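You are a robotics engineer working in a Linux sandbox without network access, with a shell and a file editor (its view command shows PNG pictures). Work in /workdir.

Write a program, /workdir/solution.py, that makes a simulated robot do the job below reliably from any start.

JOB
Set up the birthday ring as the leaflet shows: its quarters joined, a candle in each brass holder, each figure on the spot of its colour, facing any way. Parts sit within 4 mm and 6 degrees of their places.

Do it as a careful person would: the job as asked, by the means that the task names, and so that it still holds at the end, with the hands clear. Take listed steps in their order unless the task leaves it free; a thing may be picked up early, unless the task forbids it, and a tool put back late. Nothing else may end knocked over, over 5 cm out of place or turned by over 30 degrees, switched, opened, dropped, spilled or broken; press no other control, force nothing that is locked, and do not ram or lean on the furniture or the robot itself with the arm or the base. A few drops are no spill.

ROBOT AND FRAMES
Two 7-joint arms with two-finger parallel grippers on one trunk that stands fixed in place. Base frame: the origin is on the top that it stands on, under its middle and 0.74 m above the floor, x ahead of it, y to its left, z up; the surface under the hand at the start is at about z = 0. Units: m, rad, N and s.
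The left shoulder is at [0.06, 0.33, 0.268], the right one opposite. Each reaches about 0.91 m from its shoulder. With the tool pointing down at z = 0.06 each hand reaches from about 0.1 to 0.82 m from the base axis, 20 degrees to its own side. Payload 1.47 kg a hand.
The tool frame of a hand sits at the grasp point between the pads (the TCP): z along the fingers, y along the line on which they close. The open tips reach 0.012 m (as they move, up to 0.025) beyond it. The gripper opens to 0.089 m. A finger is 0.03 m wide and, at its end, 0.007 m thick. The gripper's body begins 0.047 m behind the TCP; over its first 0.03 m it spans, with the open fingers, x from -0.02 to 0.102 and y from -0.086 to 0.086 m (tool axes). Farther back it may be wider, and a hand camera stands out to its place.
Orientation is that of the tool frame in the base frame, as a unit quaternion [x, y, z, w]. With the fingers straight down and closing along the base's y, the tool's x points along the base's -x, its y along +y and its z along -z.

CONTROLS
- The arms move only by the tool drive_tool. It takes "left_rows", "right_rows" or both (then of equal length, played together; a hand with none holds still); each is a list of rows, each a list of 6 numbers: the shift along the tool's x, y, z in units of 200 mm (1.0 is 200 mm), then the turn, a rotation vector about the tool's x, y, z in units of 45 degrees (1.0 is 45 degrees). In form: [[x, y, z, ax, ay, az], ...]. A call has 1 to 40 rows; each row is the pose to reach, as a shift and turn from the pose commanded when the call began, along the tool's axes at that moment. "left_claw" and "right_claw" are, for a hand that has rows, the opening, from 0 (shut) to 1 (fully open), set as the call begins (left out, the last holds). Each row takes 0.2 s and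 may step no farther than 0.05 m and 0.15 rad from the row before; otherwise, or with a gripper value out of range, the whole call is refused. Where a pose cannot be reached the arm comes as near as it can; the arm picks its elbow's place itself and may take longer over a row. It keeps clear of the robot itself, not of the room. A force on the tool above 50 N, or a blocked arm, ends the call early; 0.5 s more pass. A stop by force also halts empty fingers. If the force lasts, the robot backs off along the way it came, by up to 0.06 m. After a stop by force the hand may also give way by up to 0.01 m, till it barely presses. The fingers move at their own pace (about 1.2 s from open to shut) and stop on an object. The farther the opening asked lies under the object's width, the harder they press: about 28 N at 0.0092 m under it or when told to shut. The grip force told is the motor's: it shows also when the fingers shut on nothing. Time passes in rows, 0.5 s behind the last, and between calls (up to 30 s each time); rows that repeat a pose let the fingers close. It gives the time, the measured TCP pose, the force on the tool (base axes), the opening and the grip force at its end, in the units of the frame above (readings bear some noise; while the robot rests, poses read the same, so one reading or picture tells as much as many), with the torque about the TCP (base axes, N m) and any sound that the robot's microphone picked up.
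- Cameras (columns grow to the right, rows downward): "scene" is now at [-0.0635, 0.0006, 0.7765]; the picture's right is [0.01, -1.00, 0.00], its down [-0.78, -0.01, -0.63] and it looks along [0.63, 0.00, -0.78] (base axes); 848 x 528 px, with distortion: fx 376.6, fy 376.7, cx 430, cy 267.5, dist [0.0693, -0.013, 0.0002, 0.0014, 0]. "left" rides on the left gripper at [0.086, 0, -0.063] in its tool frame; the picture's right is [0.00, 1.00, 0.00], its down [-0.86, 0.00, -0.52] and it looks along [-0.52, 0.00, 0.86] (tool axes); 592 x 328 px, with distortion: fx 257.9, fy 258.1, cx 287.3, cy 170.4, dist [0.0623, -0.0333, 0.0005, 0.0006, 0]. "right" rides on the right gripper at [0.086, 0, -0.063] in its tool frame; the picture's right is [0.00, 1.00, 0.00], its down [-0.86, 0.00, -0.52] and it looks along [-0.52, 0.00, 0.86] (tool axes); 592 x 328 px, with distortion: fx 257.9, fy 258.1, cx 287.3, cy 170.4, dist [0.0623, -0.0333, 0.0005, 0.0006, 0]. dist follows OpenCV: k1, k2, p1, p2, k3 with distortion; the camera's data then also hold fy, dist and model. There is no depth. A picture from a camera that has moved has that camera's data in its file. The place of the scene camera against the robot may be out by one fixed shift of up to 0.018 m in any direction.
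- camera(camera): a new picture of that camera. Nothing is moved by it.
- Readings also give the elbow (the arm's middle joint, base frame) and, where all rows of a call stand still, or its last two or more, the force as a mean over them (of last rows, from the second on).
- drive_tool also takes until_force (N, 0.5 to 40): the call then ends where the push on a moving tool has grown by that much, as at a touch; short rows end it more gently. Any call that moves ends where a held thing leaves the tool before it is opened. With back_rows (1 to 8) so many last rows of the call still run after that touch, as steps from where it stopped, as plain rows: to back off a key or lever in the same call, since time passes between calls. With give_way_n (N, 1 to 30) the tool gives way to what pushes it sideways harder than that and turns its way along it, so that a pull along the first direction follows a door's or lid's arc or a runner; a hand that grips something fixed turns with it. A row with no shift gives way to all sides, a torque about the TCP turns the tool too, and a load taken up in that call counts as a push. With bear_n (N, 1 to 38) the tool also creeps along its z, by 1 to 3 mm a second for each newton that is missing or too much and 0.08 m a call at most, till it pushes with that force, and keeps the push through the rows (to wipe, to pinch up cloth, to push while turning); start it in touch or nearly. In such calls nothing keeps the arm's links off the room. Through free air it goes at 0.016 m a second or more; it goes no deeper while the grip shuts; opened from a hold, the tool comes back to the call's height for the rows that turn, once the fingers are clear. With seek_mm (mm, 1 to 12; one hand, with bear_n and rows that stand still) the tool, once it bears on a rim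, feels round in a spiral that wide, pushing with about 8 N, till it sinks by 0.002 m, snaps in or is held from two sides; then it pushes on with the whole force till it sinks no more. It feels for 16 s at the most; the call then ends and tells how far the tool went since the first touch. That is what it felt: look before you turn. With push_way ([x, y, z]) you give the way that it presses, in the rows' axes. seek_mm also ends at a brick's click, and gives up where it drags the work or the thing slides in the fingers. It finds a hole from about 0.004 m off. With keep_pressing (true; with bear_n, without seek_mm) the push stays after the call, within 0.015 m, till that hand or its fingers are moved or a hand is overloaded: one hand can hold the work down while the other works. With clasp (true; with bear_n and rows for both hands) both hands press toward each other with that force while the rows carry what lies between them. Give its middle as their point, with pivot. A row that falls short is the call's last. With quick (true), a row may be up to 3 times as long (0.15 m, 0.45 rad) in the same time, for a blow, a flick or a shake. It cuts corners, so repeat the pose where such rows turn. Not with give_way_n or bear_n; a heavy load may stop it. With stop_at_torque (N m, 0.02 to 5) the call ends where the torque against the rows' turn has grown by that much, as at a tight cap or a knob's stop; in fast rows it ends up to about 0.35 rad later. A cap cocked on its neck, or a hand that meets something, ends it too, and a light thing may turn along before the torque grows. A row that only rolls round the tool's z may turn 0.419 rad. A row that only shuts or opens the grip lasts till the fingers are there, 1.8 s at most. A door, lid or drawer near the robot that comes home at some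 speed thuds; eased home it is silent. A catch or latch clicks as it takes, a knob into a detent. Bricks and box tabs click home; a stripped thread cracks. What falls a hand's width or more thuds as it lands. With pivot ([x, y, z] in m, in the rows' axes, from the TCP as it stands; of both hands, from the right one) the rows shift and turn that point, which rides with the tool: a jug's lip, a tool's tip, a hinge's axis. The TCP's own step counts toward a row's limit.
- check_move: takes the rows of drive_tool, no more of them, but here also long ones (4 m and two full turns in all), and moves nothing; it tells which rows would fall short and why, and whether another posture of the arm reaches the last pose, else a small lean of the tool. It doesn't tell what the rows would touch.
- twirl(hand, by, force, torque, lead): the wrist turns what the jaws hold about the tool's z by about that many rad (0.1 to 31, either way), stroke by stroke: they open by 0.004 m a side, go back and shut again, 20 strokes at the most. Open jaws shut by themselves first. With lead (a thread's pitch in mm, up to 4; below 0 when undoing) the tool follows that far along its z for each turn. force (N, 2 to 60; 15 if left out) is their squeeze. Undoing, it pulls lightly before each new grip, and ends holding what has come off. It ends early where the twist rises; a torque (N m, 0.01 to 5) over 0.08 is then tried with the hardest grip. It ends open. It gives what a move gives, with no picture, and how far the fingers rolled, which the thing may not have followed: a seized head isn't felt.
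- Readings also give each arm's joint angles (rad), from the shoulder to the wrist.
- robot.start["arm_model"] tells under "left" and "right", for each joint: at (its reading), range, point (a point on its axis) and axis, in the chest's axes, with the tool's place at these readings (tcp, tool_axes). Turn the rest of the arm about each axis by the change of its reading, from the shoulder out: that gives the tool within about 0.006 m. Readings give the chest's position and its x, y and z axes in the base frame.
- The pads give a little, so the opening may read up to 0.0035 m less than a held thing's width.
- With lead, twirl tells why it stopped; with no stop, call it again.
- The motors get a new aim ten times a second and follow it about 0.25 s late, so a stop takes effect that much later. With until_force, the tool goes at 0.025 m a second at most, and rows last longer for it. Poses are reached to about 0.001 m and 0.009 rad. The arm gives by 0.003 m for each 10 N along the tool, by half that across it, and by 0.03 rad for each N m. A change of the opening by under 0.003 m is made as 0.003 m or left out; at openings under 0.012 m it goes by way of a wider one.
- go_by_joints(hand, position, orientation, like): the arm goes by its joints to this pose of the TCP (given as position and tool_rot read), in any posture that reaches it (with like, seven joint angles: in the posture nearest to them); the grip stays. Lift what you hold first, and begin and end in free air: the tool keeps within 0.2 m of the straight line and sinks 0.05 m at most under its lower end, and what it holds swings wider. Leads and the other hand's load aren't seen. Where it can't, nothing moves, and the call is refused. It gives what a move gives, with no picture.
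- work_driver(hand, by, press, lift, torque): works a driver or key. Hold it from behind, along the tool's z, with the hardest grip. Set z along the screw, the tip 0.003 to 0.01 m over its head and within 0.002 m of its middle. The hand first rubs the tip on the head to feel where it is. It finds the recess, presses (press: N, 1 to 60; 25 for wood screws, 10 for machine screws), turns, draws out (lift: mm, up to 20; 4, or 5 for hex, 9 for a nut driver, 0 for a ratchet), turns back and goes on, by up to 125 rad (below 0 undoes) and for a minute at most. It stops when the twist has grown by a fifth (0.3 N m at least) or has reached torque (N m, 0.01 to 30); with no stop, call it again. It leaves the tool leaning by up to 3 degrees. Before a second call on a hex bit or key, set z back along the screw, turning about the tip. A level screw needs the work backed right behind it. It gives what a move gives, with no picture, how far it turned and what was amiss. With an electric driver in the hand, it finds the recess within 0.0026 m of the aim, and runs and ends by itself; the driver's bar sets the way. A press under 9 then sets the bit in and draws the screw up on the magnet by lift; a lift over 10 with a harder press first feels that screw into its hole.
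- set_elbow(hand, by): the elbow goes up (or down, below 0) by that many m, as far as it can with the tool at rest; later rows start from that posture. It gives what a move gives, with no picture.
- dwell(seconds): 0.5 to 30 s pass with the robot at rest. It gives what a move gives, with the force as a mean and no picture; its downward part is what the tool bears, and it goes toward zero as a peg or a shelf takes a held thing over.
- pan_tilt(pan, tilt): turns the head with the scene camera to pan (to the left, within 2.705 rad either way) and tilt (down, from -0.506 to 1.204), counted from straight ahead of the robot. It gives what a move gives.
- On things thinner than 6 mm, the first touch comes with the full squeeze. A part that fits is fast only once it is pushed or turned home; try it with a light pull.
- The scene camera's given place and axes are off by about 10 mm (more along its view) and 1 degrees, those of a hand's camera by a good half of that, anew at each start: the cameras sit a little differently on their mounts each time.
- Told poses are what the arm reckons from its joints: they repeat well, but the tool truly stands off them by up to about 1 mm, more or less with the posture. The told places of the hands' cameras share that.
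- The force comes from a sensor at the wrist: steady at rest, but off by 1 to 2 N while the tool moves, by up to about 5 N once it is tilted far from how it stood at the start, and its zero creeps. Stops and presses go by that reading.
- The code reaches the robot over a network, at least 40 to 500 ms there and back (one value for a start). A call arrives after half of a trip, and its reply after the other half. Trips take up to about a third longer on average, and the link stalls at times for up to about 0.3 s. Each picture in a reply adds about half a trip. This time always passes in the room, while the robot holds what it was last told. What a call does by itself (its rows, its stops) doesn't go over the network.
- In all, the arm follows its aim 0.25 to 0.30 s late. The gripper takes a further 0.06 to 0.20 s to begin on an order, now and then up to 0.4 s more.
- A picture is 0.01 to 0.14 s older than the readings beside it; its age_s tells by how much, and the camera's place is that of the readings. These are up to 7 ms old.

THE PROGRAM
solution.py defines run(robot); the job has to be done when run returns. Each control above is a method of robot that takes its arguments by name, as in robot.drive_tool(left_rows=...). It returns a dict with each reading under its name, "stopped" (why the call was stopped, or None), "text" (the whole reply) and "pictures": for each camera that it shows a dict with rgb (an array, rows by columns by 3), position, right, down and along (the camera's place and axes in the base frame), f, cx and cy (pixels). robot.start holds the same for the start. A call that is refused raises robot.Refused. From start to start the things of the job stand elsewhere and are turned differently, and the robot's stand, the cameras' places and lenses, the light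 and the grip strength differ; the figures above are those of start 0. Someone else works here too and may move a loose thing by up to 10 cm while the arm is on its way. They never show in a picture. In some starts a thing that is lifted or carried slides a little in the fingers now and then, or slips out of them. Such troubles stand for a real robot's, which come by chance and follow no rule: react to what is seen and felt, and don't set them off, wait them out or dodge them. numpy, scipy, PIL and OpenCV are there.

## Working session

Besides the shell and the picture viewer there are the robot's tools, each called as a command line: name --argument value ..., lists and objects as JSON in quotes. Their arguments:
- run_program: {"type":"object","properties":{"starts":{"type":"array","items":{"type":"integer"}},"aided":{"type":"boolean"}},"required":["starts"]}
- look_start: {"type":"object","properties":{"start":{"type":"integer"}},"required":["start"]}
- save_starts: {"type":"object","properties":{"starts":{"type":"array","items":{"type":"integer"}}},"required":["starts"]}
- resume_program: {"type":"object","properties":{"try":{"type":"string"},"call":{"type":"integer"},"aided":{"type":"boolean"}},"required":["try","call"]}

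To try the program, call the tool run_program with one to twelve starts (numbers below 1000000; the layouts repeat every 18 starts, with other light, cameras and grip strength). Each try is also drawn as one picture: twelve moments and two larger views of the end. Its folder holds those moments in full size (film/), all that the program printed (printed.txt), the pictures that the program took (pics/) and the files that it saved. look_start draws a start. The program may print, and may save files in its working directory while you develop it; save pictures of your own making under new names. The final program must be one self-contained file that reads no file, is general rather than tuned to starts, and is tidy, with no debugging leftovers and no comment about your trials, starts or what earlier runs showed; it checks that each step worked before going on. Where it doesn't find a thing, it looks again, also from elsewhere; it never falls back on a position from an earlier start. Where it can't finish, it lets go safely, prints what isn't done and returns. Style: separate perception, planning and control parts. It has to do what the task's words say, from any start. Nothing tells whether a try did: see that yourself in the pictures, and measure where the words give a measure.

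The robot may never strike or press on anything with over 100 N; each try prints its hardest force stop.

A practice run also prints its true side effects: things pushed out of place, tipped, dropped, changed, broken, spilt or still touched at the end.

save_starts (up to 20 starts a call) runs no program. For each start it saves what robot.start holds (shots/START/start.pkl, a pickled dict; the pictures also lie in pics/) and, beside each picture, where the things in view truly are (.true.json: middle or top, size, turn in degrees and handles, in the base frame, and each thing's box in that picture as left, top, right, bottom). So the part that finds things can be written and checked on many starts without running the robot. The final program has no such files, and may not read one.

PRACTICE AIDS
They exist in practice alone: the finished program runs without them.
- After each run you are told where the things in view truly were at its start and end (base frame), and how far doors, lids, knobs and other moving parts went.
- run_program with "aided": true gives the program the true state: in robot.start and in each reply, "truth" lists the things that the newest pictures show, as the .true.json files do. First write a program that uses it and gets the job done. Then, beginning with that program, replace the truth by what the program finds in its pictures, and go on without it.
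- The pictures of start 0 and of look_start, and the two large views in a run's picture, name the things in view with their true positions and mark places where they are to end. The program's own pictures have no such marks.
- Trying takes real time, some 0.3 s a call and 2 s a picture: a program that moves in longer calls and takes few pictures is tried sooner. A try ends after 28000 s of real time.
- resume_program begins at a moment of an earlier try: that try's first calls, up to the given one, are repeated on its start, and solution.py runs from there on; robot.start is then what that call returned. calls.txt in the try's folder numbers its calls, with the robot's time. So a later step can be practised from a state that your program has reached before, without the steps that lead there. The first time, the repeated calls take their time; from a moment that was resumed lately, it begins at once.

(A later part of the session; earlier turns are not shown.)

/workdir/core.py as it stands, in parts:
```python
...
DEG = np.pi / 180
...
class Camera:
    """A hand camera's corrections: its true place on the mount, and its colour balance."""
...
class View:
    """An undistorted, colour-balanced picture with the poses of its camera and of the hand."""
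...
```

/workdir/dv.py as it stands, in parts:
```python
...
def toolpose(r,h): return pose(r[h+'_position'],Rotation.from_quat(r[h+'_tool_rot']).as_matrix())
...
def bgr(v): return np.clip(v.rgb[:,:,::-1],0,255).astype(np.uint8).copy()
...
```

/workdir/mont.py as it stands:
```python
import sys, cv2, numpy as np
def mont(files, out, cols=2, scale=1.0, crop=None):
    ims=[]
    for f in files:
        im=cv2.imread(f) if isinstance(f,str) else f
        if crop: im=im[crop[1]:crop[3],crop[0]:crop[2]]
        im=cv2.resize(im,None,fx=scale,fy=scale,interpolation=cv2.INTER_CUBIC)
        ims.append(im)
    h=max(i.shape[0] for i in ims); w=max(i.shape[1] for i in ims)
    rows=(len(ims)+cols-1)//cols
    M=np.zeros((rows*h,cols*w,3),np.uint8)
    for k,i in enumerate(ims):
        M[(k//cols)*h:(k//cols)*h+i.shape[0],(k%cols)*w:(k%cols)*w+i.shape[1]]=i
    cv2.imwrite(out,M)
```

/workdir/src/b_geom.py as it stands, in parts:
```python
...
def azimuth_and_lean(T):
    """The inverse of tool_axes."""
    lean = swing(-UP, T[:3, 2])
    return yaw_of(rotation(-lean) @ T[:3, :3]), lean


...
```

run_program --starts '[0,1,2,3,4,5,6,7,8]'

```text
start 0: the program ran to its end; ended at 100 s after 55 calls; force stops 0; side effects: none; picture: runs/007_start0/film.png
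truly, at the start (base frame, m): blue ring quarter middle [0.49, -0.002, 0.01], turned -138.0 degrees; green ring quarter middle [0.677, -0.265, 0.019], turned 94.0 degrees; yellow ring quarter middle [0.482, -0.277, 0.019], turned 94.0 degrees; red ring quarter middle [0.579, -0.271, 0.019], turned 94.0 degrees; brass candle holder middle [0.657, 0.177, 0.021], turned 88.0 degrees; beeswax candle middle [0.435, 0.185, 0.05], turned 88.0 degrees; brass candle holder middle [0.714, 0.277, 0.015], turned -156.0 degrees; beeswax candle middle [0.437, 0.247, 0.05], turned 88.0 degrees; brass candle holder middle [0.544, 0.416, 0.015], turned 75.0 degrees; beeswax candle middle [0.44, 0.309, 0.05], turned 88.0 degrees; brass candle holder middle [0.686, 0.417, 0.015], turned -70.0 degrees; beeswax candle middle [0.442, 0.371, 0.05], turned 88.0 degrees; wooden number four middle [0.511, 0.244, 0.042], turned 88.0 degrees; wooden sailing boat middle [0.711, 0.228, 0.036], turned 83.0 degrees; wooden fish middle [0.516, 0.368, 0.032], turned 88.0 degrees; wooden lighthouse middle [0.478, 0.415, 0.038], turned -149.0 degrees
truly, at the end (base frame, m): blue ring quarter middle [0.49, -0.002, 0.01], turned -138.0 degrees; green ring quarter middle [0.677, -0.265, 0.019], turned 94.0 degrees; yellow ring quarter middle [0.482, -0.277, 0.019], turned 94.0 degrees; red ring quarter middle [0.579, -0.271, 0.019], turned 94.0 degrees; brass candle holder middle [0.657, 0.177, 0.021], turned 88.0 degrees; beeswax candle middle [0.435, 0.185, 0.05], turned 88.0 degrees; brass candle holder middle [0.714, 0.277, 0.015], turned -156.0 degrees; beeswax candle middle [0.437, 0.247, 0.05], turned 88.0 degrees; brass candle holder middle [0.544, 0.416, 0.015], turned 75.0 degrees;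 beeswax candle middle [0.44, 0.309, 0.05], turned 88.0 degrees; brass candle holder middle [0.686, 0.417, 0.015], turned -70.0 degrees; beeswax candle middle [0.442, 0.371, 0.05], turned 88.0 degrees; wooden number four middle [0.511, 0.244, 0.042], turned 88.0 degrees; wooden sailing boat middle [0.711, 0.228, 0.036], turned 83.0 degrees; wooden fish middle [0.516, 0.368, 0.032], turned 88.0 degrees; wooden lighthouse middle [0.478, 0.415, 0.038], turned -149.0 degrees
blue [0.502 0.002 0.015]
[ 0.393 -0.047 -0.274  2.206 -0.017  0.981  2.745] [ 0.494 -0.34  -0.424  2.145 -0.14   1.306  0.127]

start 1: the program ran to its end; ended at 90 s after 55 calls; force stops 0; side effects: none; picture: runs/007_start1/film.png
truly, at the start (base frame, m): blue ring quarter middle [0.452, -0.045, 0.01], turned 170.0 degrees; green ring quarter middle [0.595, -0.271, 0.019], turned 101.0 degrees; yellow ring quarter middle [0.38, -0.249, 0.019], turned 92.0 degrees; red ring quarter middle [0.477, -0.246, 0.019], turned 92.0 degrees; brass candle holder middle [0.637, 0.153, 0.015], turned -154.0 degrees; beeswax candle middle [0.399, 0.192, 0.05], turned 90.0 degrees; brass candle holder middle [0.666, 0.329, 0.015], turned -11.0 degrees; beeswax candle middle [0.399, 0.254, 0.05], turned 90.0 degrees; brass candle holder middle [0.621, 0.316, 0.021], turned 90.0 degrees; beeswax candle middle [0.399, 0.316, 0.05], turned 90.0 degrees; brass candle holder middle [0.621, 0.378, 0.021], turned 90.0 degrees; beeswax candle middle [0.399, 0.378, 0.05], turned 90.0 degrees; wooden number four middle [0.473, 0.254, 0.042], turned 90.0 degrees; wooden sailing boat middle [0.532, 0.094, 0.009], turned 11.0 degrees; wooden fish middle [0.473, 0.378, 0.032], turned 90.0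 degrees; wooden lighthouse middle [0.547, 0.316, 0.044], turned 90.0 degrees
truly, at the end (base frame, m): blue ring quarter middle [0.452, -0.045, 0.01], turned 170.0 degrees; green ring quarter middle [0.595, -0.271, 0.019], turned 101.0 degrees; yellow ring quarter middle [0.38, -0.249, 0.019], turned 92.0 degrees; red ring quarter middle [0.477, -0.246, 0.019], turned 92.0 degrees; brass candle holder middle [0.637, 0.153, 0.015], turned -154.0 degrees; beeswax candle middle [0.399, 0.192, 0.05], turned 90.0 degrees; brass candle holder middle [0.666, 0.329, 0.015], turned -11.0 degrees; beeswax candle middle [0.399, 0.254, 0.05], turned 90.0 degrees; brass candle holder middle [0.621, 0.316, 0.021], turned 90.0 degrees; beeswax candle middle [0.399, 0.316, 0.05], turned 90.0 degrees; brass candle holder middle [0.621, 0.378, 0.021], turned 90.0 degrees; beeswax candle middle [0.399, 0.378, 0.05], turned 90.0 degrees; wooden number four middle [0.473, 0.254, 0.042], turned 90.0 degrees; wooden sailing boat middle [0.532, 0.094, 0.009], turned 11.0 degrees; wooden fish middle [0.473, 0.378, 0.032], turned 90.0 degrees; wooden lighthouse middle [0.547, 0.316, 0.044], turned 90.0 degrees
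blue [ 0.455 -0.047  0.015]
[ 0.251 -0.045 -0.136  2.206 -0.01   0.979  2.737] [ 2.051  0.529 -2.265  2.124  0.401  1.393 -0.365]

start 2: the program ran to its end; ended at 91 s after 55 calls; force stops 0; side effects: none; picture: runs/007_start2/film.png
truly, at the start (base frame, m): blue ring quarter middle [0.488, 0.021, 0.01], turned -170.0 degrees; green ring quarter middle [0.674, -0.217, 0.019], turned 116.0 degrees; yellow ring quarter middle [0.447, -0.283, 0.019], turned 91.0 degrees; red ring quarter middle [0.544, -0.282, 0.019], turned 91.0 degrees; brass candle holder middle [0.659, 0.196, 0.021], turned 89.0 degrees; beeswax candle middle [0.438, 0.2, 0.05], turned 89.0 degrees; brass candle holder middle [0.661, 0.258, 0.021], turned 89.0 degrees; beeswax candle middle [0.439, 0.262, 0.05], turned 89.0 degrees; brass candle holder middle [0.662, 0.32, 0.021], turned 89.0 degrees; beeswax candle middle [0.44, 0.324, 0.05], turned 89.0 degrees; brass candle holder middle [0.717, 0.341, 0.015], turned -53.0 degrees; beeswax candle middle [0.441, 0.386, 0.05], turned 89.0 degrees; wooden number four middle [0.513, 0.26, 0.042], turned 89.0 degrees; wooden sailing boat middle [0.585, 0.197, 0.042], turned 89.0 degrees; wooden fish middle [0.515, 0.384, 0.032], turned 89.0 degrees; wooden lighthouse middle [0.708, 0.256, 0.038], turned 180.0 degrees
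truly, at the end (base frame, m): blue ring quarter middle [0.488, 0.021, 0.01], turned -170.0 degrees; green ring quarter middle [0.674, -0.217, 0.019], turned 116.0 degrees; yellow ring quarter middle [0.447, -0.283, 0.019], turned 91.0 degrees; red ring quarter middle [0.544, -0.282, 0.019], turned 91.0 degrees; brass candle holder middle [0.659, 0.196, 0.021], turned 89.0 degrees; beeswax candle middle [0.438, 0.2, 0.05], turned 89.0 degrees; brass candle holder middle [0.661, 0.258, 0.021], turned 89.0 degrees; beeswax candle middle [0.439, 0.262, 0.05], turned 89.0 degrees; brass candle holder middle [0.662, 0.32, 0.021], turned 89.0 degrees; beeswax candle middle [0.44, 0.324, 0.05], turned 89.0 degrees; brass candle holder middle [0.717, 0.341, 0.015], turned -53.0 degrees; beeswax candle middle [0.441, 0.386, 0.05], turned 89.0 degrees; wooden number four middle [0.513, 0.26, 0.042], turned 89.0 degrees; wooden sailing boat middle [0.585, 0.197, 0.042], turned 89.0 degrees; wooden fish middle [0.515, 0.384, 0.032], turned 89.0 degrees; wooden lighthouse middle [0.708, 0.256, 0.038], turned 180.0 degrees
blue [0.505 0.013 0.015]
[ 0.768 -0.054 -0.644  2.203 -0.04   0.986  2.766] [ 0.485 -0.333 -0.417  2.14  -0.136  1.311  0.12 ]

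start 3: the program ran to its end; ended at 99 s after 55 calls; force stops 0; side effects: none; picture: runs/007_start3/film.png
truly, at the start (base frame, m): blue ring quarter middle [0.487, 0.004, 0.01], turned -39.0 degrees; green ring quarter middle [0.716, -0.167, 0.019], turned -108.0 degrees; yellow ring quarter middle [0.455, -0.204, 0.019], turned 89.0 degrees; red ring quarter middle [0.56, -0.278, 0.019], turned 88.0 degrees; brass candle holder middle [0.658, 0.169, 0.021], turned 91.0 degrees; beeswax candle middle [0.436, 0.166, 0.05], turned 91.0 degrees; brass candle holder middle [0.657, 0.231, 0.021], turned 91.0 degrees; beeswax candle middle [0.435, 0.228, 0.05], turned 91.0 degrees; brass candle holder middle [0.712, 0.414, 0.015], turned -152.0 degrees; beeswax candle middle [0.434, 0.29, 0.05], turned 91.0 degrees; brass candle holder middle [0.712, 0.353, 0.015], turned -84.0 degrees; beeswax candle middle [0.433, 0.352, 0.05], turned 91.0 degrees; wooden number four middle [0.509, 0.229, 0.042], turned 91.0 degrees; wooden sailing boat middle [0.584, 0.168, 0.042], turned 91.0 degrees; wooden fish middle [0.507, 0.353, 0.032], turned 91.0 degrees; wooden lighthouse middle [0.582, 0.292, 0.044], turned 91.0 degrees
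truly, at the end (base frame, m): blue ring quarter middle [0.487, 0.004, 0.01], turned -39.0 degrees; green ring quarter middle [0.716, -0.167, 0.019], turned -108.0 degrees; yellow ring quarter middle [0.455, -0.204, 0.019], turned 89.0 degrees; red ring quarter middle [0.56, -0.278, 0.019], turned 88.0 degrees; brass candle holder middle [0.658, 0.169, 0.021], turned 91.0 degrees; beeswax candle middle [0.436, 0.166, 0.05], turned 91.0 degrees; brass candle holder middle [0.657, 0.231, 0.021], turned 91.0 degrees; beeswax candle middle [0.435, 0.228, 0.05], turned 91.0 degrees; brass candle holder middle [0.712, 0.414, 0.015], turned -152.0 degrees; beeswax candle middle [0.434, 0.29, 0.05], turned 91.0 degrees; brass candle holder middle [0.712, 0.353, 0.015], turned -84.0 degrees; beeswax candle middle [0.433, 0.352, 0.05], turned 91.0 degrees; wooden number four middle [0.509, 0.229, 0.042], turned 91.0 degrees; wooden sailing boat middle [0.584, 0.168, 0.042], turned 91.0 degrees; wooden fish middle [0.507, 0.353, 0.032], turned 91.0 degrees; wooden lighthouse middle [0.582, 0.292, 0.044], turned 91.0 degrees
blue [0.504 0.003 0.015]
[ 0.684 -0.051 -0.562  2.204 -0.037  0.984  2.758] [ 0.482 -0.335 -0.415  2.142 -0.136  1.307  0.124]

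start 4: the program ran to its end; ended at 82 s after 55 calls; force stops 0; side effects: none; picture: runs/007_start4/film.png
truly, at the start (base frame, m): blue ring quarter middle [0.479, -0.006, 0.01], turned -156.0 degrees; green ring quarter middle [0.678, -0.167, 0.019], turned 104.0 degrees; yellow ring quarter middle [0.457, -0.282, 0.019], turned 92.0 degrees; red ring quarter middle [0.554, -0.279, 0.019], turned 92.0 degrees; brass candle holder middle [0.671, 0.192, 0.021], turned 90.0 degrees; beeswax candle middle [0.449, 0.192, 0.05], turned 90.0 degrees; brass candle holder middle [0.671, 0.254, 0.021], turned 90.0 degrees; beeswax candle middle [0.449, 0.254, 0.05], turned 90.0 degrees; brass candle holder middle [0.671, 0.316, 0.021], turned 90.0 degrees; beeswax candle middle [0.449, 0.316, 0.05], turned 90.0 degrees; brass candle holder middle [0.665, 0.432, 0.01], turned -177.0 degrees; beeswax candle middle [0.449, 0.378, 0.05], turned 90.0 degrees; wooden number four middle [0.523, 0.254, 0.042], turned 90.0 degrees; wooden sailing boat middle [0.597, 0.192, 0.042], turned 90.0 degrees; wooden fish middle [0.523, 0.378, 0.032], turned 90.0 degrees; wooden lighthouse middle [0.597, 0.316, 0.044], turned 90.0 degrees
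truly, at the end (base frame, m): blue ring quarter middle [0.479, -0.006, 0.01], turned -156.0 degrees; green ring quarter middle [0.678, -0.167, 0.019], turned 104.0 degrees; yellow ring quarter middle [0.457, -0.282, 0.019], turned 92.0 degrees; red ring quarter middle [0.554, -0.279, 0.019], turned 92.0 degrees; brass candle holder middle [0.671, 0.192, 0.021], turned 90.0 degrees; beeswax candle middle [0.449, 0.192, 0.05], turned 90.0 degrees; brass candle holder middle [0.671, 0.254, 0.021], turned 90.0 degrees; beeswax candle middle [0.449, 0.254, 0.05], turned 90.0 degrees; brass candle holder middle [0.671, 0.316, 0.021], turned 90.0 degrees; beeswax candle middle [0.449, 0.316, 0.05], turned 90.0 degrees; brass candle holder middle [0.665, 0.432, 0.01], turned -177.0 degrees; beeswax candle middle [0.449, 0.378, 0.05], turned 90.0 degrees; wooden number four middle [0.523, 0.254, 0.042], turned 90.0 degrees; wooden sailing boat middle [0.597, 0.192, 0.042], turned 90.0 degrees; wooden fish middle [0.523, 0.378, 0.032], turned 90.0 degrees; wooden lighthouse middle [0.597, 0.316, 0.044], turned 90.0 degrees
blue [ 0.489 -0.01   0.015]
[-0.211 -0.047  0.321  2.206  0.016  0.981  2.717] [ 0.489 -0.335 -0.421  2.14  -0.138  1.311  0.126]

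start 5: the program ran to its end; ended at 114 s after 55 calls; force stops 0; side effects: none; picture: runs/007_start5/film.png
truly, at the start (base frame, m): blue ring quarter middle [0.474, 0.0, 0.01], turned 3.0 degrees; green ring quarter middle [0.68, -0.323, 0.019], turned -86.0 degrees; yellow ring quarter middle [0.477, -0.288, 0.019], turned 91.0 degrees; red ring quarter middle [0.574, -0.287, 0.019], turned 91.0 degrees; brass candle holder middle [0.716, 0.379, 0.015], turned 73.0 degrees; beeswax candle middle [0.449, 0.192, 0.05], turned 90.0 degrees; brass candle holder middle [0.419, 0.414, 0.015], turned 63.0 degrees; beeswax candle middle [0.449, 0.254, 0.05], turned 90.0 degrees; brass candle holder middle [0.484, 0.154, 0.015], turned -76.0 degrees; beeswax candle middle [0.449, 0.316, 0.05], turned 90.0 degrees; brass candle holder middle [0.671, 0.378, 0.021], turned 90.0 degrees; beeswax candle middle [0.449, 0.378, 0.05], turned 90.0 degrees; wooden number four middle [0.523, 0.254, 0.042], turned 90.0 degrees; wooden sailing boat middle [0.597, 0.192, 0.042], turned 90.0 degrees; wooden fish middle [0.523, 0.378, 0.032], turned 90.0 degrees; wooden lighthouse middle [0.597, 0.316, 0.044], turned 90.0 degrees
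truly, at the end (base frame, m): blue ring quarter middle [0.474, 0.0, 0.01], turned 3.0 degrees; green ring quarter middle [0.68, -0.323, 0.019], turned -86.0 degrees; yellow ring quarter middle [0.477, -0.288, 0.019], turned 91.0 degrees; red ring quarter middle [0.574, -0.287, 0.019], turned 91.0 degrees; brass candle holder middle [0.716, 0.379, 0.015], turned 73.0 degrees; beeswax candle middle [0.449, 0.192, 0.05], turned 90.0 degrees; brass candle holder middle [0.419, 0.414, 0.015], turned 63.0 degrees; beeswax candle middle [0.449, 0.254, 0.05], turned 90.0 degrees; brass candle holder middle [0.484, 0.154, 0.015], turned -76.0 degrees; beeswax candle middle [0.449, 0.316, 0.05], turned 90.0 degrees; brass candle holder middle [0.671, 0.378, 0.021], turned 90.0 degrees; beeswax candle middle [0.449, 0.378, 0.05], turned 90.0 degrees; wooden number four middle [0.523, 0.254, 0.042], turned 90.0 degrees; wooden sailing boat middle [0.597, 0.192, 0.042], turned 90.0 degrees; wooden fish middle [0.523, 0.378, 0.032], turned 90.0 degrees; wooden lighthouse middle [0.597, 0.316, 0.044], turned 90.0 degrees
blue [ 0.493 -0.     0.015]
[ 0.258 -0.044 -0.141  2.204 -0.012  0.981  2.742] [ 0.063 -0.305 -0.052  2.145 -0.017  1.3    0.017]

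start 6: the program ran to its end; ended at 90 s after 55 calls; force stops 0; side effects: none; picture: runs/007_start6/film.png
truly, at the start (base frame, m): blue ring quarter middle [0.429, -0.02, 0.01], turned -104.0 degrees; green ring quarter middle [0.696, -0.156, 0.019], turned 79.0 degrees; yellow ring quarter middle [0.462, -0.275, 0.019], turned 90.0 degrees; red ring quarter middle [0.647, -0.344, 0.019], turned -164.0 degrees; brass candle holder middle [0.671, 0.192, 0.021], turned 90.0 degrees; beeswax candle middle [0.449, 0.192, 0.05], turned 90.0 degrees; brass candle holder middle [0.641, 0.139, 0.01], turned 173.0 degrees; beeswax candle middle [0.449, 0.254, 0.05], turned 90.0 degrees; brass candle holder middle [0.711, 0.381, 0.015], turned -139.0 degrees; beeswax candle middle [0.449, 0.316, 0.05], turned 90.0 degrees; brass candle holder middle [0.715, 0.193, 0.015], turned 70.0 degrees; beeswax candle middle [0.449, 0.378, 0.05], turned 90.0 degrees; wooden number four middle [0.523, 0.254, 0.042], turned 90.0 degrees; wooden sailing boat middle [0.471, 0.11, 0.009], turned 1.0 degrees; wooden fish middle [0.523, 0.378, 0.032], turned 90.0 degrees; wooden lighthouse middle [0.597, 0.316, 0.044], turned 90.0 degrees
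truly, at the end (base frame, m): blue ring quarter middle [0.429, -0.02, 0.01], turned -104.0 degrees; green ring quarter middle [0.696, -0.156, 0.019], turned 79.0 degrees; yellow ring quarter middle [0.462, -0.275, 0.019], turned 90.0 degrees; red ring quarter middle [0.647, -0.344, 0.019], turned -164.0 degrees; brass candle holder middle [0.671, 0.192, 0.021], turned 90.0 degrees; beeswax candle middle [0.449, 0.192, 0.05], turned 90.0 degrees; brass candle holder middle [0.641, 0.139, 0.01], turned 173.0 degrees; beeswax candle middle [0.449, 0.254, 0.05], turned 90.0 degrees; brass candle holder middle [0.711, 0.381, 0.015], turned -139.0 degrees; beeswax candle middle [0.449, 0.316, 0.05], turned 90.0 degrees; brass candle holder middle [0.715, 0.193, 0.015], turned 70.0 degrees; beeswax candle middle [0.449, 0.378, 0.05], turned 90.0 degrees; wooden number four middle [0.523, 0.254, 0.042], turned 90.0 degrees; wooden sailing boat middle [0.471, 0.11, 0.009], turned 1.0 degrees; wooden fish middle [0.523, 0.378, 0.032], turned 90.0 degrees; wooden lighthouse middle [0.597, 0.316, 0.044], turned 90.0 degrees
blue [ 0.439 -0.021  0.015]
[ 0.314 -0.044 -0.197  2.204 -0.012  0.983  2.745] [ 0.75  -0.389 -0.632  2.136 -0.234  1.328  0.211]

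start 7: the program ran to its end; ended at 81 s after 55 calls; force stops 0; side effects: none; picture: runs/007_start7/film.png
truly, at the start (base frame, m): blue ring quarter middle [0.464, 0.072, 0.01], turned 20.0 degrees; green ring quarter middle [0.643, -0.205, 0.019], turned -84.0 degrees; yellow ring quarter middle [0.439, -0.284, 0.019], turned 94.0 degrees; red ring quarter middle [0.536, -0.277, 0.019], turned 94.0 degrees; brass candle holder middle [0.71, 0.163, 0.015], turned -154.0 degrees; beeswax candle middle [0.443, 0.189, 0.05], turned 90.0 degrees; brass candle holder middle [0.665, 0.252, 0.021], turned 90.0 degrees; beeswax candle middle [0.443, 0.251, 0.05], turned 90.0 degrees; brass candle holder middle [0.713, 0.33, 0.015], turned -62.0 degrees; beeswax candle middle [0.443, 0.313, 0.05], turned 90.0 degrees; brass candle holder middle [0.721, 0.387, 0.01], turned 130.0 degrees; beeswax candle middle [0.443, 0.375, 0.05], turned 90.0 degrees; wooden number four middle [0.517, 0.251, 0.042], turned 90.0 degrees; wooden sailing boat middle [0.591, 0.189, 0.042], turned 90.0 degrees; wooden fish middle [0.517, 0.375, 0.032], turned 90.0 degrees; wooden lighthouse middle [0.591, 0.313, 0.044], turned 90.0 degrees
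truly, at the end (base frame, m): blue ring quarter middle [0.464, 0.072, 0.01], turned 20.0 degrees; green ring quarter middle [0.643, -0.205, 0.019], turned -84.0 degrees; yellow ring quarter middle [0.439, -0.284, 0.019], turned 94.0 degrees; red ring quarter middle [0.536, -0.277, 0.019], turned 94.0 degrees; brass candle holder middle [0.71, 0.163, 0.015], turned -154.0 degrees; beeswax candle middle [0.443, 0.189, 0.05], turned 90.0 degrees; brass candle holder middle [0.665, 0.252, 0.021], turned 90.0 degrees; beeswax candle middle [0.443, 0.251, 0.05], turned 90.0 degrees; beeswax candle middle [0.443, 0.313, 0.05], turned 90.0 degrees; brass candle holder middle [0.721, 0.387, 0.01], turned 130.0 degrees; beeswax candle middle [0.443, 0.375, 0.05], turned 90.0 degrees; wooden number four middle [0.517, 0.251, 0.042], turned 90.0 degrees; wooden sailing boat middle [0.591, 0.189, 0.042], turned 90.0 degrees; wooden fish middle [0.517, 0.375, 0.032], turned 90.0 degrees; wooden lighthouse middle [0.591, 0.313, 0.044], turned 90.0 degrees; wooden star middle [0.517, 0.313, 0.04], turned 90.0 degrees
blue [0.483 0.083 0.015]
[ 0.431 -0.049 -0.312  2.208 -0.021  0.981  2.747] [ 0.302  1.21   0.201  0.379 -0.108  1.691 -0.672]

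start 8: the program ran to its end; ended at 87 s after 55 calls; force stops 0; side effects: none; picture: runs/007_start8/film.png
truly, at the start (base frame, m): blue ring quarter middle [0.463, 0.03, 0.01], turned -142.0 degrees; green ring quarter middle [0.633, -0.218, 0.019], turned 92.0 degrees; yellow ring quarter middle [0.438, -0.225, 0.019], turned 92.0 degrees; red ring quarter middle [0.536, -0.222, 0.019], turned 92.0 degrees; brass candle holder middle [0.712, 0.199, 0.015], turned -92.0 degrees; beeswax candle middle [0.449, 0.192, 0.05], turned 90.0 degrees; brass candle holder middle [0.67, 0.192, 0.02], turned -101.0 degrees; beeswax candle middle [0.449, 0.254, 0.05], turned 90.0 degrees; brass candle holder middle [0.714, 0.35, 0.015], turned 164.0 degrees; beeswax candle middle [0.449, 0.316, 0.05], turned 90.0 degrees; brass candle holder middle [0.671, 0.378, 0.021], turned 90.0 degrees; beeswax candle middle [0.449, 0.378, 0.05], turned 90.0 degrees; wooden number four middle [0.523, 0.254, 0.042], turned 90.0 degrees; wooden sailing boat middle [0.597, 0.192, 0.042], turned 90.0 degrees; wooden fish middle [0.523, 0.378, 0.032], turned 90.0 degrees; wooden lighthouse middle [0.597, 0.316, 0.044], turned 90.0 degrees
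truly, at the end (base frame, m): blue ring quarter middle [0.463, 0.03, 0.01], turned -142.0 degrees; green ring quarter middle [0.633, -0.218, 0.019], turned 92.0 degrees; yellow ring quarter middle [0.438, -0.225, 0.019], turned 92.0 degrees; red ring quarter middle [0.536, -0.222, 0.019], turned 92.0 degrees; brass candle holder middle [0.712, 0.199, 0.015], turned -92.0 degrees; beeswax candle middle [0.449, 0.192, 0.05], turned 90.0 degrees; brass candle holder middle [0.67, 0.192, 0.02], turned -101.0 degrees; beeswax candle middle [0.449, 0.254, 0.05], turned 90.0 degrees; brass candle holder middle [0.714, 0.35, 0.015], turned 164.0 degrees; beeswax candle middle [0.449, 0.316, 0.05], turned 90.0 degrees; brass candle holder middle [0.671, 0.378, 0.021], turned 90.0 degrees; beeswax candle middle [0.449, 0.378, 0.05], turned 90.0 degrees; wooden number four middle [0.523, 0.254, 0.042], turned 90.0 degrees; wooden sailing boat middle [0.597, 0.192, 0.042], turned 90.0 degrees; wooden fish middle [0.523, 0.378, 0.032], turned 90.0 degrees; wooden lighthouse middle [0.597, 0.316, 0.044], turned 90.0 degrees
blue [0.47  0.023 0.015]
[ 0.375 -0.047 -0.257  2.206 -0.017  0.979  2.747] [ 0.487 -0.342 -0.419  2.147 -0.14   1.307  0.124]
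```

```bash
cd /workdir; cat >> dv.py <<'EOF'
def load(run): return pickle.load(open(f'/workdir/runs/{run}/rec.pkl','rb'))
def calls(run,lo=0,hi=10000,side=None):
    for i,(n,kw,r) in enumerate(load(run)):
        if not lo<=i<hi or n in('start','camera'): continue
        if isinstance(r,str): print(i,n,'REFUSED',r); continue
        h='left' if 'left_rows' in kw or kw.get('hand')=='left' else 'right'
        if side and h!=side: continue
        T=toolpose(r,h); az,le=azimuth_and_lean(T); t=r['text']; extra=[l for l in t.split('\n') if not l.split(':')[0].startswith(('time','left','right','chest','head'))]
        print(i,f"{r['time_s']:.0f}s",h[0],len(kw.get(h+'_rows',[])),T[:3,3],round(az/DEG),(le[:2]/DEG).round(),np.round(r[h+'_joint angles'],2),r[h+'_finger_gap'],r[h+'_ft_force'],{k:(round(v,3) if isinstance(v,float) else v) for k,v in kw.items() if 'rows' not in k} or '',' '.join(extra))
def rec_views(run):
    cams={'left':Camera(),'right':Camera()}; V=[]; last=None
    for i,(n,kw,r) in enumerate(load(run)):
        if isinstance(r,str): continue
        if n=='camera':
            h=kw['camera']
            if h!='scene': v=View(r['pictures'][h],cams[h],toolpose(last,h),last[h+'_finger_gap']); v.side=h; v.index=i; V.append(v)
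        else: last=r
    return V,cams
EOF
python -c "
from dv import *
calls('007_start7',side='right'); print(); calls('007_start1',side='right'); print(); calls('007_start3',side='left')"
```

```text
4 12s r 20 [ 0.4782 -0.0466  0.2906] 36 [-0.  0.] [ 0.53  0.09  0.07  1.75 -0.01  1.3  -0.02] 0.0889 [0.2, 0.3, 0.7]  
5 13s r 5 [ 0.5005 -0.0503  0.2799] 0 [-0.  0.] [ 0.54  0.15  0.03  1.71 -0.01  1.28  0.58] 0.0889 [0.1, 0.2, 0.1]  
7 16s r 6 [0.4833 0.0831 0.1251] 0 [ 0. -0.] [ 0.69  0.51  0.1   1.66 -0.06  0.97  0.81] 0.0889 [0.1, 0.0, 0.7]  
9 18s r 11 [0.4678 0.1095 0.1394] -39 [-11.  -7.] [ 0.95  0.58 -0.07  1.49 -0.19  1.16  1.65] 0.0889 [0.2, -0.4, 0.4]  
11 21s r 9 [0.5022 0.0791 0.1212] -80 [2. 9.] [ 0.77  0.63 -0.09  1.46  0.19  1.17  2.  ] 0.0889 [0.0, 0.3, 0.0]  
13 26s r 20 [0.5403 0.0362 0.1331] 39 [18. 23.] [ 0.25  0.74  0.34  1.34  0.26  1.3  -0.26] 0.0889 [0.2, 0.9, -0.2]  
15 30s r 13 [0.4992 0.1163 0.1472] 101 [-13.   6.] [ 0.66  0.92  0.33  0.92 -0.32  1.6  -0.83] 0.0889 [0.0, -0.1, 0.5]  
17 33s r 9 [0.5047 0.0786 0.1405] 146 [2. 9.] [ 0.29  0.69  0.58  1.42 -0.24  1.23 -1.68] 0.0889 [0.2, 0.3, 0.3]  
19 35s r 6 [ 0.6627 -0.06    0.1478] 110 [2. 9.] [ 0.22  0.96  0.37  0.85 -0.21  1.5  -1.44] 0.0889 [-0.2, 0.5, 0.4]  
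21 37s r 13 [ 0.6741 -0.0426  0.1454] 90 [1. 9.] [ 0.35  1.21  0.28  0.37 -0.17  1.7  -1.11] 0.0889 [-0.3, 0.7, -0.2]  
23 38s r 6 [ 0.6743 -0.0428  0.1454] 90 [1. 9.] [ 0.35  1.21  0.28  0.38 -0.17  1.7  -1.11] 0.0889 [-0.5, 0.2, 0.0]  
25 41s r 13 [ 0.6936 -0.0862  0.141 ] 59 [2. 9.] [ 0.3   1.22  0.2   0.37 -0.1   1.69 -0.65] 0.0889 [-0.1, 0.6, 0.2]  
27 42s r 13 [ 0.6934 -0.0869  0.1419] 60 [1. 9.] [ 0.3   1.21  0.2   0.38 -0.11  1.69 -0.67] 0.0889 [0.1, 0.3, 0.4]  

4 12s r 20 [ 0.4781 -0.0491  0.2921] 36 [-0.  0.] [ 1.4   0.13 -0.86  1.75  0.1   1.31 -0.1 ] 0.0888 [-0.1, -0.3, 0.0]  
5 14s r 5 [ 0.4996 -0.0498  0.2805] 0 [0. 0.] [ 1.36  0.22 -0.89  1.71  0.18  1.3   0.44] 0.0888 [-0.1, -0.1, 0.0]  
7 15s r 5 [ 0.455  -0.0481  0.1247] 0 [-0.  0.] [ 1.42  0.27 -0.83  2.12  0.26  0.85  0.43] 0.0888 [-0.1, 0.0, 0.3]  
9 19s r 11 [ 0.4308 -0.0064  0.1469] -60 [-17. -10.] [ 1.87  0.5  -1.13  1.99  0.13  1.01  1.74] 0.0888 [0.0, -0.4, -0.1]  
11 21s r 9 [ 0.4554 -0.0481  0.1351] -100 [ 0. -0.] [ 1.72  0.4  -1.18  2.1   0.47  0.93  2.03] 0.0888 [0.2, -0.2, -0.2]  
13 26s r 20 [ 0.4734 -0.1005  0.1545] 20 [21.  8.] [ 1.16  0.16 -0.83  2.15  0.62  0.98 -0.39] 0.0888 [0.1, -0.2, 0.0]  
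15 30s r 13 [ 0.4625 -0.0097  0.16  ] 80 [-15.   3.] [ 1.34  0.47 -0.71  1.73  0.13  1.25 -0.79] 0.0888 [0.2, -0.3, 0.0]  
17 33s r 9 [ 0.4547 -0.0478  0.1547] 125 [-0. -0.] [ 1.2   0.16 -0.6   2.1   0.11  0.91 -1.64] 0.0888 [-0.2, 0.0, 0.0]  
19 35s r 5 [ 0.5793 -0.1003  0.1896] 90 [0. 0.] [ 1.01  0.45 -0.71  1.67  0.32  1.14 -1.36] 0.0888 [0.0, -0.2, -0.2]  
21 38s r 13 [ 0.6596 -0.0507  0.19  ] 0 [-0.  0.] [ 0.88  0.89 -0.85  1.06  0.63  1.43  0.16] 0.0888 [-0.1, 0.0, 0.1]  
23 40s r 6 [ 0.6797 -0.2697  0.1898] 0 [-0.  0.] [ 0.7   0.76 -0.93  1.35  0.6   1.33 -0.23] 0.0888 [0.0, 0.3, -0.3]  
25 44s r 13 [ 0.5593 -0.3305  0.1904] -90 [0. 0.] [ 1.24  0.68 -1.5   1.94  0.72  1.24  1.06] 0.0888 [0.4, 0.1, -0.4]  
27 48s r 13 [ 0.4489 -0.33    0.2998] 0 [-0.  0.] [ 2.05  0.53 -2.26  2.12  0.4   1.39 -0.36] 0.0888 [0.1, 0.0, 0.0]  

1 3s l 13 [0.4204 0.2696 0.32  ] -90 [0. 0.] [ 0.81 -0.45 -0.52  2.15 -0.22  1.4  -1.19] 0.0887 [0.1, 0.3, 0.1]  
2 7s l 13 [0.4598 0.2794 0.3001] 0 [-0. -0.] [ 0.52 -0.28 -0.35  2.1  -0.09  1.3   0.21] 0.0887 [0.1, -0.1, 0.2]  
29 55s l 5 [0.4801 0.0991 0.2199] 0 [-0.  0.] [ 0.65  0.04 -0.15  2.01  0.01  1.09  0.49] 0.0887 [0.3, 0.0, 0.3]  
30 57s l 4 [0.5048 0.0018 0.1256] 0 [0. 0.] [ 0.77  0.39 -0.15  1.84  0.07  0.92  0.58] 0.0887 [0.4, 0.4, 0.3]  
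32 60s l 11 [ 0.4798 -0.0382  0.1469] 60 [ 17. -10.] [ 1.15  0.48 -0.36  1.69 -0.19  1.11  1.95] 0.0887 [-0.4, 0.4, -0.1]  
34 63s l 9 [0.5033 0.0018 0.1352] 100 [0. 0.] [ 0.99  0.4  -0.4   1.83  0.18  0.95  2.26] 0.0887 [-0.1, 0.3, -0.1]  
36 69s l 20 [0.5235 0.0548 0.1542] -20 [-21.   7.] [ 0.44  0.3  -0.05  1.92  0.5   0.97 -0.25] 0.0887 [-0.1, 0.1, 0.2]  
38 73s l 13 [ 0.5106 -0.0359  0.1606] -80 [15.  3.] [ 0.75  0.61 -0.01  1.36 -0.15  1.38 -0.61] 0.0887 [0.0, 0.2, 0.1]  
40 76s l 9 [0.5038 0.0026 0.1551] -125 [-0.  0.] [ 0.5   0.34  0.15  1.82 -0.06  0.99 -1.51] 0.0887 [0.1, 0.5, -0.3]  
42 79s l 5 [0.4799 0.1688 0.1901] -90 [-0.  0.] [ 0.35 -0.02  0.02  2.18  0.    0.99 -1.21] 0.0887 [0.1, 0.0, 0.1]  
44 82s l 5 [0.6392 0.1696 0.1907] -90 [-0. -0.] [ 0.31  0.47 -0.06  1.52  0.03  1.15 -1.32] 0.0887 [0.1, 0.2, -0.1]  
46 86s l 13 [0.6797 0.0991 0.191 ] 0 [-0.  0.] [ 0.51  0.74 -0.26  1.1   0.18  1.32  0.26] 0.0887 [0.0, 0.1, 0.2]  
48 89s l 5 [0.6803 0.2984 0.1904] 0 [0. 0.] [ 0.3   0.58 -0.35  1.39  0.2   1.22 -0.07] 0.0887 [-0.2, 0.0, 0.2]  
50 93s l 13 [0.6598 0.3489 0.2006] 90 [ 0. -0.] [ 0.46  0.55 -0.65  1.49  0.34  1.22  1.33] 0.0887 [0.0, 0.0, 0.2]  
52 96s l 5 [0.4996 0.3484 0.1998] 90 [-0. -0.] [ 0.7  -0.09 -0.72  2.2  -0.07  1.    1.58] 0.0887 [0.0, 0.4, 0.4]  
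54 99s l 9 [0.4998 0.2792 0.19  ] 150 [0. 0.] [ 0.68 -0.05 -0.56  2.2  -0.04  0.98  2.76] 0.0887 [-0.2, 0.2, 0.1]  
```

```bash
cd /workdir; python -c "
from dv import *
L=load('007_start7'); print(L[9][2]['text']); print(L[9][2].keys()); print(L[21][2]['text'][-500:])
V,c=rec_views('007_start6')
mont([bgr(v) for v in V],'v/a.png',4,0.8)"
```

```text
time_s: 18.3
left_position: [0.4601, 0.2796, 0.2997]
left_tool_rot: [1.0, -0.001, -0.001, 0.001]
left_ft_force: [0.0, -0.2, 0.1]
left_moment: [0.01, -0.01, 0.0]
left_finger_gap: 0.0889
left_grip_force: 0.0
left_joint angles: [0.241, -0.257, -0.105, 2.1, -0.026, 1.299, 0.145]
left_elbow: [0.038, 0.3409, 0.565]
right_position: [0.4678, 0.1095, 0.1394]
right_tool_rot: [0.937, -0.329, 0.086, 0.074]
right_ft_force: [0.2, -0.4, 0.4]
right_moment: [0.06, 0.03, 0.0]
right_finger_gap: 0.0889
right_grip_force: 0.1
right_joint angles: [0.951, 0.585, -0.07, 1.489, -0.188, 1.161, 1.651]
right_elbow: [0.1821, -0.1651, 0.4841]
right hand out of reach, approached as far as the arm can: row 8 (row 8: the arm would meet the other arm; short by 0.004 m and 0.087 rad)
right joints allow a turn about the tool's z of: [1.396, -0.524]
chest position: [-0.0001, -0.0001, 0.268]
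chest axes: [[1.0, 0.0, 0.0], [0.0, 1.0, 0.0], [0.0, 0.0, 1.0]]
head pan, tilt: [-0.01, 0.923]
dict_keys(['stopped', 'text', 'time_s', 'left_position', 'left_tool_rot', 'left_ft_force', 'left_moment', 'left_finger_gap', 'left_grip_force', 'left_joint angles', 'left_elbow', 'right_position', 'right_tool_rot', 'right_ft_force', 'right_moment', 'right_finger_gap', 'right_grip_force', 'right_joint angles', 'right_elbow', 'right hand out of reach, approached as far as the arm can', "right joints allow a turn about the tool's z of", 'chest position', 'chest axes', 'head pan, tilt', 'pictures'])
, -0.06, 0.01]
right_finger_gap: 0.0889
right_grip_force: 0.0
right_joint angles: [0.354, 1.211, 0.278, 0.372, -0.169, 1.702, -1.107]
right_elbow: [0.3289, -0.2151, 0.3241]
right hand out of reach, approached as far as the arm can: row 4 (row 4: the arm is stretched; short by 0.009 m and 0.122 rad)
right joints allow a turn about the tool's z of: [4.189, -1.92]
chest position: [-0.0001, -0.0001, 0.268]
chest axes: [[1.0, 0.0, 0.0], [0.0, 1.0, 0.0], [0.0, 0.0, 1.0]]
head pan, tilt: [-0.01, 0.923]
```

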